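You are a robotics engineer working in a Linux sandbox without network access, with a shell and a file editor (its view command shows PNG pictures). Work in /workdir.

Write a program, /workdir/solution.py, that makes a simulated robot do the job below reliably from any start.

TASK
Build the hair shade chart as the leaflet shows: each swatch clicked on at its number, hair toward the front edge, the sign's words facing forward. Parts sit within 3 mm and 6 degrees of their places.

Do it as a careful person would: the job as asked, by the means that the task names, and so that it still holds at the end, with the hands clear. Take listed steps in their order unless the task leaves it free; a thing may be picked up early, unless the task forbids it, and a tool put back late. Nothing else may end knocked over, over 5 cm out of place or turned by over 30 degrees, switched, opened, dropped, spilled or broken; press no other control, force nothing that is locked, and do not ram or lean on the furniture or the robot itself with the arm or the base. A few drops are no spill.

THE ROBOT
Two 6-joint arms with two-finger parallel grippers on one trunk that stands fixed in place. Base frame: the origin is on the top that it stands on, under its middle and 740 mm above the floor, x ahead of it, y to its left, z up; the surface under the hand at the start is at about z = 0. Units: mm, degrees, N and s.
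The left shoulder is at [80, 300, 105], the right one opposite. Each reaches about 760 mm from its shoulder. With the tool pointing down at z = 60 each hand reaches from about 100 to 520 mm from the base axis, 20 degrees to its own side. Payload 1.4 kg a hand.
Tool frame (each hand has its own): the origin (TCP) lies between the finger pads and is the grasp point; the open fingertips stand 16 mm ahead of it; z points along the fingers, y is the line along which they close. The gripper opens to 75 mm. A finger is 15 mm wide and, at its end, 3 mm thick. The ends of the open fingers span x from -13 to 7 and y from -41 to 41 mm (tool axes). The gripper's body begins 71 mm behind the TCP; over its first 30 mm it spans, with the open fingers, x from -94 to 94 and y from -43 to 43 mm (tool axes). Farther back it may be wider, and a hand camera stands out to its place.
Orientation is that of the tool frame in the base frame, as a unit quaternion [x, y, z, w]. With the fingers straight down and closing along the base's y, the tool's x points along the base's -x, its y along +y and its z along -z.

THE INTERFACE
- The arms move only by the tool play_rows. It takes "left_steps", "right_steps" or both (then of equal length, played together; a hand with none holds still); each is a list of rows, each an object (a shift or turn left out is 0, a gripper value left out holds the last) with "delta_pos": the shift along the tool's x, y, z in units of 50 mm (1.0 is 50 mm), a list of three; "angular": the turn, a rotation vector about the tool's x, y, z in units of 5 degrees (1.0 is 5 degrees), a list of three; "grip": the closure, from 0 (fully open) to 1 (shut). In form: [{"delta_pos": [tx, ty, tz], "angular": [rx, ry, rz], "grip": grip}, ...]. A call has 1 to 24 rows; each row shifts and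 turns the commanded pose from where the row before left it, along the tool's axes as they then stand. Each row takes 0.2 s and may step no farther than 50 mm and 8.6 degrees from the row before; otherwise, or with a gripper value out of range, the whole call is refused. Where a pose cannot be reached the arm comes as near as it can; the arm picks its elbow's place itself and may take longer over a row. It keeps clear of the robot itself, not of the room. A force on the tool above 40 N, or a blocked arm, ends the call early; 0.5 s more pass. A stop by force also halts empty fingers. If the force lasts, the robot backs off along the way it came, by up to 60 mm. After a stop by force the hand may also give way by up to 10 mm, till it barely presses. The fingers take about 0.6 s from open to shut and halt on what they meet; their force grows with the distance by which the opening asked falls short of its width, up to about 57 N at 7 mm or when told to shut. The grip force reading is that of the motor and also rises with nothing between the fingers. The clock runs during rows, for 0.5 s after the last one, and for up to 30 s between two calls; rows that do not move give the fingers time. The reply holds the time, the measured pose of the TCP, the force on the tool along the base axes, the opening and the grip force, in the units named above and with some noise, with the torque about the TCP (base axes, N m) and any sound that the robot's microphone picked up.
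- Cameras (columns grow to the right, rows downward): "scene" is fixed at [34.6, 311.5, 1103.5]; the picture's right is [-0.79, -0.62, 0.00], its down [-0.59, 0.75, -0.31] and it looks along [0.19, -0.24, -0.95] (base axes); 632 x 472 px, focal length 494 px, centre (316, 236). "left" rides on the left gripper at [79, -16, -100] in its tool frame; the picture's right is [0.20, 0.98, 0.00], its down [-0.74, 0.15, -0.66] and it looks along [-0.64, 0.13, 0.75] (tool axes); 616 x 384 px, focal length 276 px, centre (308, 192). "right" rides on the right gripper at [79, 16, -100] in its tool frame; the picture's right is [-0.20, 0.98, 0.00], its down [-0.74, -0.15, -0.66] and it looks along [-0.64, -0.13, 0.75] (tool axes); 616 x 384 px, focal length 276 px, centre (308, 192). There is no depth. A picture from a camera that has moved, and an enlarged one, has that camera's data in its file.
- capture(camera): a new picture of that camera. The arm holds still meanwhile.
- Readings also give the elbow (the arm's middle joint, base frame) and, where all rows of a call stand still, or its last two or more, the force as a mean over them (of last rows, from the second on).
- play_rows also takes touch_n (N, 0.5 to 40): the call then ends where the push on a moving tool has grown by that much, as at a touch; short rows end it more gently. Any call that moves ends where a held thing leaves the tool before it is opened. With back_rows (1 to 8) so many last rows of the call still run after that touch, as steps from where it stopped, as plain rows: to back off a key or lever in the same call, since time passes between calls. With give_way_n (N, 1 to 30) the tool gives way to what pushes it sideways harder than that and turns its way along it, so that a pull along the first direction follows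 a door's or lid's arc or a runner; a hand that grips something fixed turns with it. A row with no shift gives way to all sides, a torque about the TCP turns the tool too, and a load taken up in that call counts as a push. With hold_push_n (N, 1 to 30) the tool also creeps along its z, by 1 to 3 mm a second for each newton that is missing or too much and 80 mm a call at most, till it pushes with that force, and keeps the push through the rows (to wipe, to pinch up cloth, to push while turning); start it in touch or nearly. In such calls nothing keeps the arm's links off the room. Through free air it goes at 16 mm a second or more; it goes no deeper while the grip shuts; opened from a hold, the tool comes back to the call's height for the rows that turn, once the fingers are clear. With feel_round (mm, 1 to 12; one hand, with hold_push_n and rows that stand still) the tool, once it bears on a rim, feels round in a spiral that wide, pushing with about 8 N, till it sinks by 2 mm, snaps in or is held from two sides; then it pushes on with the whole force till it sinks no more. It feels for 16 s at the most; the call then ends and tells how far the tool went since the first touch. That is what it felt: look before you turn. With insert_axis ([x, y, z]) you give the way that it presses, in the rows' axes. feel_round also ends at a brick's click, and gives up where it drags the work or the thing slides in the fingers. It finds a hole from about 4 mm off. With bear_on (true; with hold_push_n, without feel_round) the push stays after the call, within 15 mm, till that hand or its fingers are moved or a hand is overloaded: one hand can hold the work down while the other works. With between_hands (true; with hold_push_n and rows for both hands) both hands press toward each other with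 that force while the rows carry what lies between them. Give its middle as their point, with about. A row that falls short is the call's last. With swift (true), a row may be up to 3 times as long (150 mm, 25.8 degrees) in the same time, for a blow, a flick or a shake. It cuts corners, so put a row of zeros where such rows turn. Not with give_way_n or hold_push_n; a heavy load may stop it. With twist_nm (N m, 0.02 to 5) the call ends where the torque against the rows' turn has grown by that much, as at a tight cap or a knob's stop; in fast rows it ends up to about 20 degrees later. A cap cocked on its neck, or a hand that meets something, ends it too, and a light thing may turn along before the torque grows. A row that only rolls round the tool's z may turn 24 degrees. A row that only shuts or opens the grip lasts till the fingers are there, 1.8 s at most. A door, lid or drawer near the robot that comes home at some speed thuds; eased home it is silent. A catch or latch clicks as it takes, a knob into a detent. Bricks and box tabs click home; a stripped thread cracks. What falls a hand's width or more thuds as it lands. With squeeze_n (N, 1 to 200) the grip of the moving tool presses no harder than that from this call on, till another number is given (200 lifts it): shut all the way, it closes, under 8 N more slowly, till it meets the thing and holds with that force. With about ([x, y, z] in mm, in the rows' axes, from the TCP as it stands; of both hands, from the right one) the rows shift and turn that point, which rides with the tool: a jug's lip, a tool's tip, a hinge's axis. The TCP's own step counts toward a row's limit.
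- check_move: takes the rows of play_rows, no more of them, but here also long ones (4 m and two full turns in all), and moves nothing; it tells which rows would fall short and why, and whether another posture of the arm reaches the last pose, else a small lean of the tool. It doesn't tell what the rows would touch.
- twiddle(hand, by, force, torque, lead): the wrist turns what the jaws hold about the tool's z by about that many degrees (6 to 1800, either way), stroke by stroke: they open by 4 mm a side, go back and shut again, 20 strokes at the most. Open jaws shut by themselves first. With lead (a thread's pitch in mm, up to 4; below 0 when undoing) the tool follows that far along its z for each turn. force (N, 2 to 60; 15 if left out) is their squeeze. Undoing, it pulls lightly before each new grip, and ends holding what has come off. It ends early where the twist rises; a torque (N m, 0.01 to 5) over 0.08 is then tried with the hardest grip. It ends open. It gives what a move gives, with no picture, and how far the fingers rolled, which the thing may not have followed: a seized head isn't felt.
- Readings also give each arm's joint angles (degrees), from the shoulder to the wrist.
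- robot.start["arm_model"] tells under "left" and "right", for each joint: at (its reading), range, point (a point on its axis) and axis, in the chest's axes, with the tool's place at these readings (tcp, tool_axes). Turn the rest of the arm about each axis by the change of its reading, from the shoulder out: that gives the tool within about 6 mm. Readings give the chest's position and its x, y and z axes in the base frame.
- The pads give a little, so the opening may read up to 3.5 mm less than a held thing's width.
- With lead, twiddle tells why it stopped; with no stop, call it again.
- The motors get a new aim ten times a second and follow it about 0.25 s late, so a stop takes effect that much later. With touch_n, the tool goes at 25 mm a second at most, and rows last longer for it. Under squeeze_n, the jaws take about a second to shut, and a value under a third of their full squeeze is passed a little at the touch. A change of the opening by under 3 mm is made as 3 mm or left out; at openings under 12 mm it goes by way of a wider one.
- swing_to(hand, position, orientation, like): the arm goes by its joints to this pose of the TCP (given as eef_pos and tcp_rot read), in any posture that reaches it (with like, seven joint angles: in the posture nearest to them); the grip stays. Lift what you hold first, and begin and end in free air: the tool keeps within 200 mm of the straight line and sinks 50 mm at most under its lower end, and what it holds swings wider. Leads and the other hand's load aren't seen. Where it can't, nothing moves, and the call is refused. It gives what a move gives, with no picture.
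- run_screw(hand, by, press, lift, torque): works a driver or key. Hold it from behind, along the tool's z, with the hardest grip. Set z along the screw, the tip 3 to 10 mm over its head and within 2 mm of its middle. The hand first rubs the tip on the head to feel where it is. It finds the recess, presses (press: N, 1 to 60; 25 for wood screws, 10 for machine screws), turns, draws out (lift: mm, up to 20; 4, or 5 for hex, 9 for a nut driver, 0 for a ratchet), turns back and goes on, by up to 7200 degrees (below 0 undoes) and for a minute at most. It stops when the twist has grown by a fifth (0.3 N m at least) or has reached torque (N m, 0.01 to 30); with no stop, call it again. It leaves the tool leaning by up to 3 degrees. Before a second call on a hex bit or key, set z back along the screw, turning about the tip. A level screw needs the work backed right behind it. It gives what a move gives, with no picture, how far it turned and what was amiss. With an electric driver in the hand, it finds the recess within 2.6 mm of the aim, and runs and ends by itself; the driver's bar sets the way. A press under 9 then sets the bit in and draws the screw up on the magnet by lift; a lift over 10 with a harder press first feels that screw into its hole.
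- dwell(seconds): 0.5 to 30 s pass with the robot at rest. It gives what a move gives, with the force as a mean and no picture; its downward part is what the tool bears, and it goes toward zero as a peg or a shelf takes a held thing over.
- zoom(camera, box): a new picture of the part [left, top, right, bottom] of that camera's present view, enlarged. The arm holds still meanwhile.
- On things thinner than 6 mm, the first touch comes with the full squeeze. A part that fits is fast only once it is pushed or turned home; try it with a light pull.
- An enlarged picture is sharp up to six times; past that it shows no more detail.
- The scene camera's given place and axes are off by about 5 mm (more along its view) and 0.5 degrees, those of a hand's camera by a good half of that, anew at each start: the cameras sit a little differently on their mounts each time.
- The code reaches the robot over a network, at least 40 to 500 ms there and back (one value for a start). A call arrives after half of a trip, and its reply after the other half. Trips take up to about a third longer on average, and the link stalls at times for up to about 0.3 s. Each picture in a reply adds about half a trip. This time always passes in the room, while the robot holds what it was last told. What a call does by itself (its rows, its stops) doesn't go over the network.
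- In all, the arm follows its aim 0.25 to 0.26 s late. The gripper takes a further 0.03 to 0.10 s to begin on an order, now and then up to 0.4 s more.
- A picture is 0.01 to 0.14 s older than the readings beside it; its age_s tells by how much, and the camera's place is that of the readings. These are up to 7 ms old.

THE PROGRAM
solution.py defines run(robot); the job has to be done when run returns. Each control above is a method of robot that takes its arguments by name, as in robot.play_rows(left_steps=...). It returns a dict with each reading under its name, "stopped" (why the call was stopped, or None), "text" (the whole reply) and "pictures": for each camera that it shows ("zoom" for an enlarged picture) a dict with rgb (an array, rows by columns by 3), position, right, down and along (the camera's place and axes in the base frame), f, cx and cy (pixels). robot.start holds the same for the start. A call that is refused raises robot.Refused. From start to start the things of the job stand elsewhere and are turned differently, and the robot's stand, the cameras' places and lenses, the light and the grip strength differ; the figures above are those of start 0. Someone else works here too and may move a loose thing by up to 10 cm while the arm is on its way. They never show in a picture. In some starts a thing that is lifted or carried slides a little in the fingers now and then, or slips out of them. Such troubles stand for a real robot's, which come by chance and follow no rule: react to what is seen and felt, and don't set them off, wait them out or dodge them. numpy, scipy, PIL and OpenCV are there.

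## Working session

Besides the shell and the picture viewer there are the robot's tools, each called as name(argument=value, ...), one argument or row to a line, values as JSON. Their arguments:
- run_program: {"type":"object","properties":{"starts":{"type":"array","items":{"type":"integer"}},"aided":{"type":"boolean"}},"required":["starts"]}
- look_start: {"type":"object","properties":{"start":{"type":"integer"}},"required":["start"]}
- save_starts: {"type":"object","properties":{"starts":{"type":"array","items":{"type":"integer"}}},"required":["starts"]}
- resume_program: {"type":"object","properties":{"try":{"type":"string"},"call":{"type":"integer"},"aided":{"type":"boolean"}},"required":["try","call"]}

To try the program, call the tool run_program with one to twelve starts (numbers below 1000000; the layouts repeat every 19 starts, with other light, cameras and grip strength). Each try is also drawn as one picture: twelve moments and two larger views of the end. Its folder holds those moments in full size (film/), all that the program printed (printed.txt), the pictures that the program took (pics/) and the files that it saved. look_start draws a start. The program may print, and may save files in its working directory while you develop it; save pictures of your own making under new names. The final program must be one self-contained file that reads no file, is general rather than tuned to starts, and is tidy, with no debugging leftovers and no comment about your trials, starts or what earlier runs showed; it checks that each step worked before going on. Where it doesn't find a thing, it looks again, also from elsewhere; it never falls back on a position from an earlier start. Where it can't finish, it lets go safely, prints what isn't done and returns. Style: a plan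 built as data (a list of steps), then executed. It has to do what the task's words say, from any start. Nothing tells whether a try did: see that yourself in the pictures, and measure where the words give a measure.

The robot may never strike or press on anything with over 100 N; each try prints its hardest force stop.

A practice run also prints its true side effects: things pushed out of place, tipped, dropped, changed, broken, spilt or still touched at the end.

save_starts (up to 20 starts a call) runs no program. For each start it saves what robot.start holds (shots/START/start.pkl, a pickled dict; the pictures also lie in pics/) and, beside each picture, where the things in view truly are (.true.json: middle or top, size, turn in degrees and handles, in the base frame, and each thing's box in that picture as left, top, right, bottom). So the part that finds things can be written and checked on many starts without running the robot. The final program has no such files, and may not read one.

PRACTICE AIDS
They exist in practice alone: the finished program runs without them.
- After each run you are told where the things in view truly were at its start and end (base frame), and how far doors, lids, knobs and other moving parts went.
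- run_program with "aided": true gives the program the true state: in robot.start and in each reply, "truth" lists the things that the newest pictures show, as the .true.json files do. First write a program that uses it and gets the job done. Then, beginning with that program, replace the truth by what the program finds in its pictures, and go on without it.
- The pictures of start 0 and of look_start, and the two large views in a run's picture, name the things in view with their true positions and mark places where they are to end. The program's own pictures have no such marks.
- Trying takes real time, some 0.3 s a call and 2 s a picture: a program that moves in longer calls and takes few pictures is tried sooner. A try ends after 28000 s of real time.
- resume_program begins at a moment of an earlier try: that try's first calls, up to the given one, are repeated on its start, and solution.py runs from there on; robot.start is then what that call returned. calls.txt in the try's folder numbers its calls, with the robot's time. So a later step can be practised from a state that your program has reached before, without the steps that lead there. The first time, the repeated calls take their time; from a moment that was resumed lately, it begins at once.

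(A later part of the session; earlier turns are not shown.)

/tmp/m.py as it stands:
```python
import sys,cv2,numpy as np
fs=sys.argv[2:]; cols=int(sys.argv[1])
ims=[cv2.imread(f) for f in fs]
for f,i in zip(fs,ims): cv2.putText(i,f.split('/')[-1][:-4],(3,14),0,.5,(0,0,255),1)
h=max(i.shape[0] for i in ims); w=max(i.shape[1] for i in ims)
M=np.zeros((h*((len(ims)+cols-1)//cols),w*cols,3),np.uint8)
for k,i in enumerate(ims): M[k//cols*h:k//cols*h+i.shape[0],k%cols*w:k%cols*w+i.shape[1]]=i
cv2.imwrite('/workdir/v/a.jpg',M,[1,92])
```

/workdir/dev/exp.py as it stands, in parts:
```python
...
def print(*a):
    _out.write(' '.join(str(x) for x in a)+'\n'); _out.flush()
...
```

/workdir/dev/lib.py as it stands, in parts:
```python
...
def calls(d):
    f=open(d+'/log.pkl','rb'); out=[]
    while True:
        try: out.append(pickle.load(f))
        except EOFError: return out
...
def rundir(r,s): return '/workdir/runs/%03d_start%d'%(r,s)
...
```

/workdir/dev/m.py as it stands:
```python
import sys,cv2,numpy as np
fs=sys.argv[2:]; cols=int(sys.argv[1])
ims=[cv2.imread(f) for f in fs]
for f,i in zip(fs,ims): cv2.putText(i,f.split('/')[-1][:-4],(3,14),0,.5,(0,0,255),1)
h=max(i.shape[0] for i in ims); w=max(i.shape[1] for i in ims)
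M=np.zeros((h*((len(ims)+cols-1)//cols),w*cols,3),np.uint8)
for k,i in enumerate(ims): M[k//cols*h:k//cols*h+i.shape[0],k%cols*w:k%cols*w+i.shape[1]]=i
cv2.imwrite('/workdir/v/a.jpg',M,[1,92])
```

```bash
cd /workdir && awk '/CHECKPOINT sign/{f=1} f' runs/023_start102/out.txt | cut -c1-220 | head -120; ls runs/023_start102 | tail -30; nproc; free -g
```

```text
481 991 == CHECKPOINT sign real 1932 cpu 139 rss 620
481 991  move right 1.23 True  [463.87 77.94 32. ] -1 0 grip [ 0. 0.61 -0.79] [ 0. -45. 52.]
484 996   look right False [ 0.29 1.41 -0.43 -0.3 0.02 0.17] sigma [2.36 2.2 2.12 0.5 0.51 0.55] 0.58 2515
484 996   lying sign [ 0.57 3.68 0.14 0.46 -1.38 0.23] [0.35 0.83 0. ]
485 1000    settle [-0.38 1.46 0.29 -0.14 -0.03 0.09] [-0.04 0.2 -0.33 -0.02 0.01 -0.02] [0. 0. 0. 0. 0. 0.]
486 1002   width 2.7
489 1007   look right True [-0.11 -2.61 -1.35 -0.51 -0.34 -0.08] sigma [2.34 2.35 2.16 0.51 0.51 0.52] 0.74 770
489 1007   in hand sign [ 0.56 -0.37 0.64 -0.03 -0.5 -0.09] [0.33 0.61 0. ]
489 1007   slid? sign [ 0.42 -0.22 -2.99 0.38 -3.15 -0.07] [0.32 0.66 0. ]
490 1010    settle [ 0.35 -0. 0.28 0.1 0.3 -0.04] [-0.09 -0.16 0.31 -0.24 -0.34 0.02] [-0.01 0.07 -0.15 -0.01 0. -0.01]
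491 1010   look right True [-0.73 -0.91 0.59 -0.3 0.04 -0.15] sigma [1.49 1.39 1.59 0.38 0.39 0.35] 0.73 826
491 1010   in hand sign [ 0.43 -0.67 -0.26 0.39 -1.2 0.21] [0.33 0.62 0. ]
491 1010   aim [0. 0.] [[-0.3 -1. -0.27]]
492 1014   DOWN [[ 0.06 2.79 52.05]] [3.5 1.5 4.3]
493 1017    settle [ 4.02 0.63 2.83 -0.13 0.64 0.32] [-0.07 0.75 -2.34 1.03 -0.43 -0.06] [-0.05 0.01 -0.02 -0.09 -0.16 0. ]
495 1018   look right True [-0.15 -0.42 0.48 -0.13 0.07 -0. ] sigma [1.37 1.31 1.45 0.35 0.36 0.32] 0.72 914
495 1018   in hand sign [ 0.29 -0.42 0.05 0.03 -0.16 0.04] [0.37 0.6 0. ]
495 1018   slid? sign [ 0.4 -0.21 -2.97 0.32 -2.71 -0.05] [0.35 0.63 0. ]
495 1018   aim [0. 0.7] [[-1.65 -4.38 -5. ]]
496 1021    settle [ 1. -0.6 0.02 -0.06 0.1 0.14] [ 0.1 -0.37 0.58 -0.42 0.01 0.06] [0. 0. 0. 0. 0. 0.]
496 1021   aim [0. 0.7] [[ 0.38 -0.85 -0.62]]
497 1024   DOWN [[ 1.01 3.23 52.25]] [ 0. -0.1 2.7]
498 1027    settle [ 4.53 0.07 3.26 -0.32 0.87 0.5 ] [-0.04 -0.91 0.79 -0.87 -0.45 0.02] [ 0.04 -0.18 0.35 -0.23 0. 0.02]
499 1027   look right True [-0.14 -0.38 -0.02 -0.1 0.11 0.04] sigma [1.17 1.15 1.3 0.31 0.31 0.29] 0.73 867
499 1027   in hand sign [ 0.15 -0.59 -0.44 0.26 -0.84 0.11] [0.34 0.62 0. ]
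499 1027   aim [0.9 1. ] [[-0.8 -1.41 -5.3 ]]
500 1030    settle [ 1.12 -0.9 -0.45 0.26 0.16 0.23] [ 0.09 0.26 -0.55 0.34 -0.25 -0.2 ] [ 0.02 -0.79 0.87 -0.81 -0.25 0.03]
500 1030   aim [0.9 1. ] [[ 0.69 -1.34 -0.3 ]]
501 1033    settle [ 3.47 1. 2.81 -0.36 0.28 0.21] [-0. 0.81 -2.48 1.13 0.02 0.09] [ 0.06 -0.7 0.54 -0.64 -0.34 -0.04]
502 1033   aim [0.9 1. ] [[-1.54 -3.06 -5.15]]
503 1036    settle [ 4.41 0.16 2.26 -0.2 0.61 0.58] [ 0.07 0.14 -1.12 0.28 -0.3 -0.15] [0. 0. 0. 0. 0. 0.]
503 1036   aim [0.9 1. ] [[-1.02 -2.45 -4.2 ]]
504 1039    settle [-0.34 -0.77 0.4 0.04 0.05 -0.12] [-0.03 -0.84 1.63 -0.78 -0.08 0.09] [ 0.02 0.05 -0.79 0.11 -0.12 -0.05]
505 1042   DOWN [[ 2.28 4.53 51.51]] [ 0.7 -1. 1.8]
506 1045    settle [ 5.04 1.62 3.42 -0.54 0.38 0.45] [ 0.05 0.87 -2.85 1.17 0.1 0.04] [ 0.01 -0.51 0.4 -0.4 -0.15 -0.02]
508 1045   look right True [-0.52 -0.52 -0.44 -0.01 -0.04 -0.03] sigma [1.12 1.11 1.23 0.3 0.3 0.28] 0.73 905
508 1045   in hand sign [ 0.23 -0.44 -0.15 0.08 -0.12 -0.01] [0.34 0.63 0. ]
508 1045   aim [-0.9 1. ] [[-2.26 -3.54 -5.8 ]]
509 1049    settle [ 3.2 0.86 1.97 -0.13 0.55 0.38] [-0.06 0.21 -1.02 0.28 -0.35 -0.13] [0. 0. 0. 0. 0. 0.]
509 1049   aim [-0.9 1. ] [[-1.43 -1.62 -3.24]]
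510 1051    settle [ 1.47 0.04 0.75 -0.19 0.18 0.24] [ 0.06 -0.32 0.32 -0.36 0.02 0.01] [-0.02 0.07 -0.7 0.12 -0.16 -0.05]
510 1051   aim [-0.9 1. ] [[-0.42 -0.77 -1.43]]
511 1054   DOWN [[-0.11 5.16 51.53]] [2.1 1.2 2.5]
512 1057    settle [ 0.86 0.29 0.72 -0.17 0.09 0.06] [ 0.01 -0.14 0.05 -0.15 0.05 0.08] [-0. -0.07 -0.56 -0.06 -0.16 -0.04]
513 1057   look right True [ 0.77 0.64 0.73 -0.27 0.08 0.1 ] sigma [1.07 1.07 1.19 0.29 0.29 0.27] 0.73 777
513 1057   in hand sign [-0.07 -0.63 -0.69 0.31 -0.73 0.1 ] [0.32 0.62 0. ]
513 1057   slid? sign [ 0.22 -0.17 -3.45 0.39 -2.19 -0.12] [0.32 0.64 0. ]
513 1057   aim [0.45 2. ] [[0.96 0.45 0.56]]
514 1060    settle [-1.7 -1.06 -1.95 0.42 0.02 -0.25] [-0.02 -0.35 1.27 -0.54 -0.31 0.02] [ 0. -0.12 -0.54 -0.12 -0.14 -0.01]
514 1060   aim [0.45 2. ] [[ 1.53 -0.08 2.6 ]]
515 1062    settle [ 3.68 0.54 3.35 -0.26 0.31 0.46] [-0. 0.6 -2.2 1.14 -0.06 -0.2 ] [-0.01 -0.28 0.36 -0.43 -0.27 -0.01]
515 1062   aim [0.45 2. ] [[-1.23 -0.83 -4.74]]
516 1065    settle [ 1.14 -0.43 -0.61 0.23 0.04 0.18] [ 0.1 0.84 -1.68 0.97 -0.13 -0.18] [-0.01 0.08 -1.28 0.36 -0.29 -0.08]
517 1066   aim [0.45 2. ] [[-0.53 -2.58 -2.94]]
518 1068    settle [ 3.84 -0.37 3.25 -0.38 0.65 0.51] [ 0.02 -1.35 1.66 -1.21 -0.23 -0. ] [0. 0. 0. 0. 0. 0.]
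519 1071   DOWN [[ 0.47 4.02 52.13]] [ 0.1 -2.1 0.2]
520 1074    settle [ 0.21 0.54 -1.12 0.14 0.07 -0.05] [ 0. 0.71 -1.15 0.52 -0.14 0.01] [ 0.01 -0.96 1.22 -0.86 -0.08 -0. ]
521 1074   look right True [-0.3 -0.04 0.34 -0.11 -0.03 -0.06] sigma [1.05 1.05 1.16 0.28 0.28 0.26] 0.73 839
521 1074   in hand sign [ 0.12 -0.38 0.05 -0.07 0.48 -0.1 ] [0.33 0.63 0. ]
521 1074   aim [-0.45 2. ] [[-1.34 -2.44 0.29]]
522 1077    settle [0.65 0.36 0.63 0.03 0.15 0.16] [-0.06 0.15 -0.43 0.23 -0.16 -0.18] [ 0.01 -0.51 0.41 -0.55 -0.13 0. ]
522 1077   aim [-0.45 2. ] [[-0.56 -0.21 -0.8 ]]
523 1079    settle [ 1.37 0.45 -0.07 -0.01 0.26 0.27] [ 0.02 0.14 -0.35 -0.02 -0.17 -0.12] [-0.01 -0.45 0.17 -0.47 -0.19 -0.06]
523 1079   aim [-0.45 2. ] [[-0.82 -1.32 -0.71]]
524 1082    settle [-0.69 -0.92 -1.47 0.18 -0.05 -0.33] [ 0.07 -0.08 0.49 -0.26 -0.06 0.29] [-0.01 -0.4 0. -0.48 -0.25 -0.1 ]
524 1082   aim [-0.45 2. ] [[ 1.38 -0.47 1.52]]
525 1084    settle [ 0.41 0.55 -0.51 0.14 0.26 0.21] [-0.06 0.23 -0.3 0.03 -0.31 -0.22] [ 0.02 -0.43 0.28 -0.57 -0.27 0.02]
526 1087   DOWN [[ 0.39 4.15 42.96]] [-1.4 0.2 -1.9]
527 1090    settle [ 0.17 -0.43 1.22 -0.19 -0.4 -0.11] [ 0.09 0.01 -0.4 0.48 0.47 0.14] [ 0. -0.35 0.15 -0.56 -0.4 -0.06]
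528 1090   look right True [ 0.29 -0.98 -0.5 0.03 -0.02 0.07] sigma [1.22 1.19 1.2 0.3 0.3 0.29] 0.73 931
528 1090   in hand sign [-0.21 -0.55 -0.62 0.25 -0.35 0. ] [0.32 0.6 0. ]
528 1090   slid? sign [ 0.13 -0.18 -2.87 0.31 -1.43 -0.15] [0.31 0.61 0. ]
528 1090   aim [ 0. -0.] [[-0.55 2.37 2.66]]
529 1093    settle [-3.74 0.54 -1.85 0.15 -0.47 -0.54] [-0.12 0.34 0.09 0.16 0.2 0.13] [ 0.03 -0.35 -0.05 -0.29 -0.14 -0.01]
529 1093   aim [ 0. -0.] [[-0.91 2.02 5.1 ]]
532 1098    settle [-5.77 -1.16 -5.56 0.82 -0.66 -0.55] [ 0.01 0.67 0.31 0.3 -0.04 -0.16] [-0.01 -0.19 -0.02 -0.24 -0.06 0.03]
532 1098   aim [ 0. -0.] [[2.39 1.19 9.74]]
535 1103    settle [-4.24 -0.87 -5.62 0.63 -0.33 -0.2 ] [ 0.07 0.28 0.97 -0.46 -0.13 -0.18] [-0.01 -0.19 -0.02 -0.24 -0.06 0.03]
535 1103   aim [ 0. -0.] [[ 2.1 -0.28 7.9 ]]
538 1108    settle [-4.5 -0.57 -5.79 0.6 -0.3 -0.28] [ 0.04 0.27 1.07 -0.58 -0.15 -0.11] [-0.01 -0.19 -0.02 -0.24 -0.06 0.03]
539 1111   DOWN [[ 2.38 -0.77 57.3 ]] [-1. -0.5 1.5]
540 1114    settle [-4.79 -1.99 -5.64 0.87 -0.56 -0.65] [ 0.1 0.58 0.37 0.24 -0.11 0.06] [-0.01 -0.19 -0.02 -0.24 -0.06 0.03]
541 1114   look right True [-0.07 -0.53 0.22 -0.09 0.1 0.07] sigma [1.08 1.06 1.13 0.28 0.28 0.27] 0.72 916
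541 1114   in hand sign [-0.27 -0.58 -0.81 0.26 -0.09 -0.02] [0.33 0.59 0. ]
541 1114   slid? sign [ 0.12 -0.18 -3.16 0.35 -1.17 -0.19] [0.34 0.61 0. ]
541 1114   aim [ 0. -0.7] [[ 3.5 -0.53 9.01]]
544 1120    settle [-4.73 -0.96 -6.43 0.64 -0.58 -0.28] [ 0.16 0.53 0.63 -0.2 0.09 -0.13] [-0.01 -0.19 -0.02 -0.24 -0.06 0.03]
544 1120   aim [ 0. -0.7] [[ 2.12 -0.27 9.5 ]]
547 1125    settle [-4.4 -1.56 -6.18 0.71 -0.43 -0.13] [ 0.16 0.22 1.15 -0.48 -0.07 -0.24] [-0.01 -0.19 -0.02 -0.24 -0.06 0.03]
547 1125   aim [ 0. -0.7] [[ 3.08 -0.49 8.7 ]]
550 1130    settle [-3.54 -2.68 -6.68 0.85 -0.59 -0.19] [ 0.34 0.48 0.55 0.01 0.04 -0.14] [-0.01 -0.19 -0.02 -0.24 -0.06 0.03]
550 1130   aim [ 0. -0.7] [[ 4.44 -1.38 8.92]]
553 1135    settle [-4.02 -3.87 -6.88 0.78 -0.7 -0.59] [ 0.42 -0.01 1.52 -0.5 0.2 0.34] [-0.01 -0.19 -0.02 -0.24 -0.06 0.03]
554 1138   DOWN [[ 3.89 -1.13 57.1 ]] [ 0. -0.3 0.3]
555 1141    settle [-5.59 -1.83 -5.35 0.44 -0.7 -0.62] [ 0.14 -0.28 2.02 -0.88 0.31 0.25] [-0.01 -0.19 -0.02 -0.24 -0.06 0.03]
556 1141   look right True [-0.26 -0.32 0.13 -0.19 -0. -0.04] sigma [1.03 1.01 1.1 0.27 0.27 0.25] 0.72 913
556 1141   in hand sign [-0.48 -0.54 -1.07 0.22 0.49 -0.08] [0.35 0.61 0. ]
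556 1141   slid? sign [ 0.14 -0.17 -3.36 0.32 -0.2 -0.17] [0.34 0.63 0. ]
556 1141   aim [ 0.9 -1. ] [[2.37 0.59 8.07]]
559 1147    settle [-5.21 -2.13 -5.66 0.51 -0.72 -0.5 ] [ 0.21 -0.07 1.6 -0.62 0.31 0.14] [-0.01 -0.19 -0.02 -0.24 -0.06 0.03]
559 1147   aim [ 0.9 -1. ] [[2.7 0.63 9.62]]
562 1152    settle [-5.36 -2.23 -5.67 0.44 -0.8 -0.47] [ 0.24 -0.21 1.85 -0.77 0.43 0.15] [-0.01 -0.19 -0.02 -0.24 -0.06 0.03]
562 1152   aim [ 0.9 -1. ] [[2.67 0.8 9.92]]
565 1157    settle [-4.59 -1.94 -5.44 0.34 -0.7 -0.51] [ 0.25 -0.2 1.73 -0.84 0.42 0.31] [-0.01 -0.19 -0.02 -0.24 -0.06 0.03]
565 1157   aim [ 0.9 -1. ] [[2.06 0.31 8.97]]
568 1162    settle [-3.93 -2.56 -6.17 0.6 -0.55 -0.28] [ 0.31 -0.03 1.49 -0.67 0.16 0.06] [-0.01 -0.19 -0.02 -0.24 -0.06 0.03]
569 1165   DOWN [[ 3.96 -0.78 58.25]] [-1.2 -1.6 0.3]
570 1168    settle [-5.25 -3.74 -5.05 0.69 -0.8 -1.1 ] [ 0.23 -0.11 1.5 -0.26 0.25 0.63] [-0.01 -0.19 -0.02 -0.24 -0.06 0.03]
571 1168   look right True [ 0.48 -0.46 0.48 -0.05 0.09 0.08] sigma [1.06 1.04 1.11 0.27 0.27 0.26] 0.72 905
571 1168   in hand sign [ 0.28 -0.49 -0.22 0.34 -0.04 -0.38] [0.34 0.61 0. ]
571 1168   slid? sign [ 0.16 -0.16 -3.5 0.31 0.63 -0.21] [0.33 0.63 0. ]
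571 1168   aim [-0.9 -1. ] [[ 3.06 1.86 10.56]]
574 1174    settle [-4.6 -2.37 -4.36 0.47 -0.64 -0.63] [ 0.16 -0.25 1.64 -0.56 0.25 0.29] [-0.01 -0.19 -0.02 -0.24 -0.06 0.03]
574 1174   aim [-0.9 -1. ] [[2.69 1.05 8.01]]
577 1179    settle [-3.93 -3.78 -4.42 0.29 -0.55 -0.46] [ 0.32 -1.28 3.51 -1.75 0.37 0.45] [-0.01 -0.19 -0.02 -0.24 -0.06 0.03]
577 1179   aim [-0.9 -1. ] [[3.9 0.4 7.34]]
580 1184    settle [-3.3 -3.1 -4.49 0.2 -0.54 -0.25] [ 0.36 -1.03 2.98 -1.58 0.44 0.32] [-0.01 -0.19 -0.02 -0.24 -0.06 0.03]
580 1184   aim [-0.9 -1. ] [[ 3.28 -0.11 6.97]]
583 1189    settle [-3.13 -3.11 -4.49 0.43 -0.54 -0.53] [ 0.31 -0.42 1.79 -0.76 0.27 0.41] [-0.01 -0.19 -0.02 -0.24 -0.06 0.03]
584 1192   DOWN [[ 2.32 -3.36 54.68]] [-1.4 0.2 1.4]
s0479_survey.jpg
s0484_lying.jpg
s0489_held.jpg
s0491_held.jpg
s0495_held.jpg
s0499_held.jpg
s0508_held.jpg
s0513_held.jpg
s0521_held.jpg
s0528_held.jpg
s0541_held.jpg
s0556_held.jpg
s0571_held.jpg
s0586_held.jpg
s0601_held.jpg
s0616_held.jpg
s0629_held.jpg
s0644_held.jpg
s0668_survey.jpg
s0686_survey.jpg
s0704_survey.jpg
s0722_survey.jpg
s0740_survey.jpg
s0758_survey.jpg
s0776_survey.jpg
s0794_survey.jpg
scene.pkl
sights.pkl
solution.py
start.pkl
2
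               total        used        free      shared  buff/cache   available
Mem:               3           0           3           0           0           3
Swap:              0           0           0
```

```bash
cd /workdir && cat > /tmp/a.py <<'E'
exec(open('/workdir/dev/lib.py').read())
d=rundir(23,102)
for n,name,kw,e in calls(d):
    if 486<=n<=545 and 'right_eef_pos' in e:
        print(n,name,len(kw.get('right_steps',[])),np.array(e['right_eef_pos']),np.delete(np.array(e['right_joint angles']),2),np.array(e['right_wrist_force']),e['right_gripper_width'], e['text'][:0])
E
python /tmp/a.py; python dev/m.py 3 runs/023_start102/s0491_held.jpg runs/023_start102/s0521_held.jpg runs/023_start102/s0528_held.jpg runs/023_start102/s0541_held.jpg runs/023_start102/s0601_held.jpg runs/023_start102/s0644_held.jpg
```

```text
486 play_rows 2 [ 469.7 -287.8   65.7] [  -7.4   32.3   78.1   73.5   53.2 -101.9] [0.4 1.5 0.6] 2.7 
487 play_rows 5 [ 470.6 -288.8   94.5] [  -7.4   32.3   71.6   80.2   53.5 -102.2] [-0.1  0.6 -0.7] 2.7 
488 play_rows 15 [473.5  37.6 165. ] [ 32.4  46.5  35.1  70.1  56.7 -49.8] [-1.4  0.  -1.4] 2.7 
490 play_rows 11 [477.2  38.4 158.1] [ 32.3  48.1  33.6  70.6  56.5 -50.6] [-1.3 -1.2 -0.6] 2.7 
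492 play_rows 12 [476.6  39.6 153. ] [ 32.4  46.6  37.7  67.7  56.4 -50.9] [3.5 1.5 4.3] 2.7 
493 play_rows 12 [476.9  39.6 153.3] [ 32.5  51.4  28.   74.3  56.9 -51.2] [2.1 1.4 0.2] 2.7 
494 swing_to 0 [476.8  37.9 151.4] [ 32.5  51.7  27.7  74.8  57.1 -51.2] [-1.8 -0.9 -1.4] 2.7 
496 play_rows 11 [477.9  39.3 157.1] [ 32.2  48.6  33.1  70.6  56.  -50.8] [-0.8 -0.7 -0.3] 2.7 
497 play_rows 12 [477.2  39.7 152.8] [ 32.2  44.9  41.3  64.9  55.9 -50.5] [ 0.  -0.1  2.7] 2.7 
498 play_rows 12 [478.2  39.2 152.3] [ 32.2  49.6  32.   71.4  56.4 -50.7] [-0.4 -0.7 -0.5] 2.7 
500 play_rows 11 [479.4  39.3 157.4] [ 32.3  51.   28.1  73.7  56.6 -50.9] [3.1 0.9 0.3] 2.7 
501 play_rows 9 [477.4  39.8 153.3] [ 32.4  50.9  29.3  73.3  56.4 -51.1] [1.2 0.3 0. ] 2.7 
502 swing_to 0 [477.7  38.1 152.1] [ 32.3  51.1  29.   73.8  56.5 -51.1] [-1.6 -1.1 -1.1] 2.7 
503 play_rows 11 [478.3  38.7 153.1] [ 32.3  51.3  28.4  73.9  56.7 -50.9] [1.2 0.2 0.6] 2.7 
504 play_rows 9 [479.4  41.  157.8] [ 32.4  52.1  25.9  74.8  56.5 -51.1] [2.1 1.4 0.7] 2.7 
505 play_rows 12 [478.5  41.  152.1] [ 32.4  47.   37.3  67.5  56.4 -50.8] [ 0.7 -1.   1.8] 2.7 
506 play_rows 12 [474.8  39.1 151.7] [ 32.5  49.2  32.8  71.6  56.4 -50.8] [ 1.   0.8 -1.1] 2.7 
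507 swing_to 0 [475.1  38.2 151.7] [ 32.4  48.4  34.3  70.7  56.6 -50.8] [2.2 2.6 2.3] 2.7 
509 play_rows 11 [475.8  39.3 154.8] [ 32.3  47.8  34.9  69.8  56.2 -50.4] [-0.1  0.7 -1. ] 2.7 
510 play_rows 9 [476.7  39.7 156.9] [ 32.3  48.2  33.9  70.2  55.9 -50.4] [4.  2.  0.8] 2.7 
511 play_rows 12 [476.2  41.4 152.9] [ 32.4  44.8  41.5  64.6  55.8 -50.4] [2.1 1.2 2.5] 2.7 
512 play_rows 12 [477.9  41.1 157.4] [ 32.3  49.3  31.8  71.1  55.9 -50.5] [-3.6 -2.6 -1.5] 2.7 
514 play_rows 9 [478.3  41.3 159.1] [ 32.5  51.2  27.4  73.9  56.4 -50.9] [-1.1 -0.1 -0.9] 2.7 
515 play_rows 9 [476.5  40.9 151.4] [ 32.5  50.2  31.   72.2  56.2 -50.7] [0.7 0.6 0.9] 2.7 
516 play_rows 11 [477.5  40.1 156.1] [ 32.3  50.1  30.3  72.4  56.3 -50.8] [-0.1 -0.4 -0.2] 2.7 
517 swing_to 0 [477.4  39.3 153.1] [ 32.3  50.7  29.6  73.2  56.4 -50.8] [0.9 0.7 0.5] 2.7 
518 play_rows 9 [477.6  40.7 151.4] [ 32.4  51.9  27.7  74.2  56.4 -50.9] [ 0.6  0.5 -0.2] 2.7 
519 play_rows 11 [475.9  40.5 151.3] [ 32.5  46.   39.3  66.5  56.3 -50.6] [ 0.1 -2.1  0.2] 2.7 
520 play_rows 12 [475.6  40.5 157.1] [ 32.5  49.4  31.3  72.1  56.4 -50.8] [-0.9 -0.1 -1.2] 2.7 
522 play_rows 9 [476.3  41.4 156.8] [ 32.3  46.7  37.   67.8  55.6 -50. ] [-0.4  0.3 -0.7] 2.7 
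523 play_rows 9 [476.2  40.4 156.8] [ 32.2  47.   36.3  68.4  55.5 -50.1] [ 1.1  0.3 -0.6] 2.7 
524 play_rows 9 [477.6  40.9 159.3] [ 32.2  47.   35.9  68.4  55.5 -50.5] [ 0.9  1.  -0.3] 2.7 
525 play_rows 9 [476.1  40.8 157.8] [ 32.3  46.9  36.4  68.3  55.6 -50. ] [0.3 1.  0.9] 2.7 
526 play_rows 12 [477.2  41.4 143. ] [ 32.2  44.9  43.6  62.9  55.5 -50.1] [-1.4  0.2 -1.9] 2.7 
527 play_rows 11 [477.2  37.  142.3] [ 31.9  45.1  43.   64.2  55.6 -51. ] [1.  1.2 0.3] 2.7 
529 play_rows 9 [477.1  37.2 146.9] [ 32.2  46.1  39.8  66.7  56.4 -51.4] [-0.6  0.5 -1.3] 2.7 
530 play_rows 3 [477.1  36.8 151.2] [ 32.1  47.1  37.   68.7  56.4 -51.4] [-3.9 -2.2 -2.3] 2.7 
531 play_rows 3 [477.4  36.6 151.4] [ 32.1  46.1  39.   67.2  56.4 -51.1] [1.2 0.4 1.8] 2.7 
532 play_rows 10 [478.8  36.2 151.1] [ 32.   46.   39.2  66.8  56.6 -51.1] [-0.4  0.6  3. ] 2.7 
533 play_rows 3 [478.7  35.7 154. ] [ 32.   47.1  36.4  68.9  56.6 -51.2] [-1.2 -1.1 -2. ] 2.7 
534 play_rows 3 [478.3  35.9 151. ] [ 32.   45.3  40.5  66.   56.6 -51.1] [0.6 0.4 1.3] 2.7 
535 play_rows 10 [478.5  35.  150.1] [ 31.9  46.3  38.6  67.5  56.7 -51.1] [-0.4 -0.4 -0.3] 2.7 
536 play_rows 3 [478.7  33.6 150.4] [ 31.8  46.9  37.4  68.6  56.7 -51.1] [-2.1 -0.8 -2.7] 2.7 
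537 play_rows 3 [478.3  35.2 150.6] [ 32.   46.6  38.1  67.9  56.6 -51.3] [0.6 0.3 2.6] 2.7 
538 play_rows 10 [478.2  35.1 150.4] [ 32.   46.2  38.8  67.5  56.8 -51.1] [ 0.8 -0.6  0.6] 2.7 
539 play_rows 13 [479.   39.1 148.4] [ 33.   50.8  30.   72.9  59.  -51.3] [-1.  -0.5  1.5] 2.7 
540 play_rows 12 [479.6  34.7 150.5] [ 31.9  46.   39.3  66.8  56.7 -51.5] [ 0.6 -0.9  2.3] 2.7 
542 play_rows 3 [479.3  33.5 151.4] [ 31.8  46.6  37.9  68.2  56.6 -51.5] [ 0.7 -0.3  0.2] 2.7 
543 play_rows 3 [477.5  36.  151.1] [ 32.1  45.2  40.8  66.   56.6 -51.3] [3.7 1.2 3.4] 2.7 
544 play_rows 10 [478.5  34.8 150.5] [ 31.8  45.9  39.5  66.9  56.3 -51.2] [-1.6 -0.2  0.3] 2.7 
545 play_rows 3 [478.8  34.  151.3] [ 31.8  47.2  36.6  69.1  56.5 -51.2] [-2.3 -0.6 -2. ] 2.7 
```

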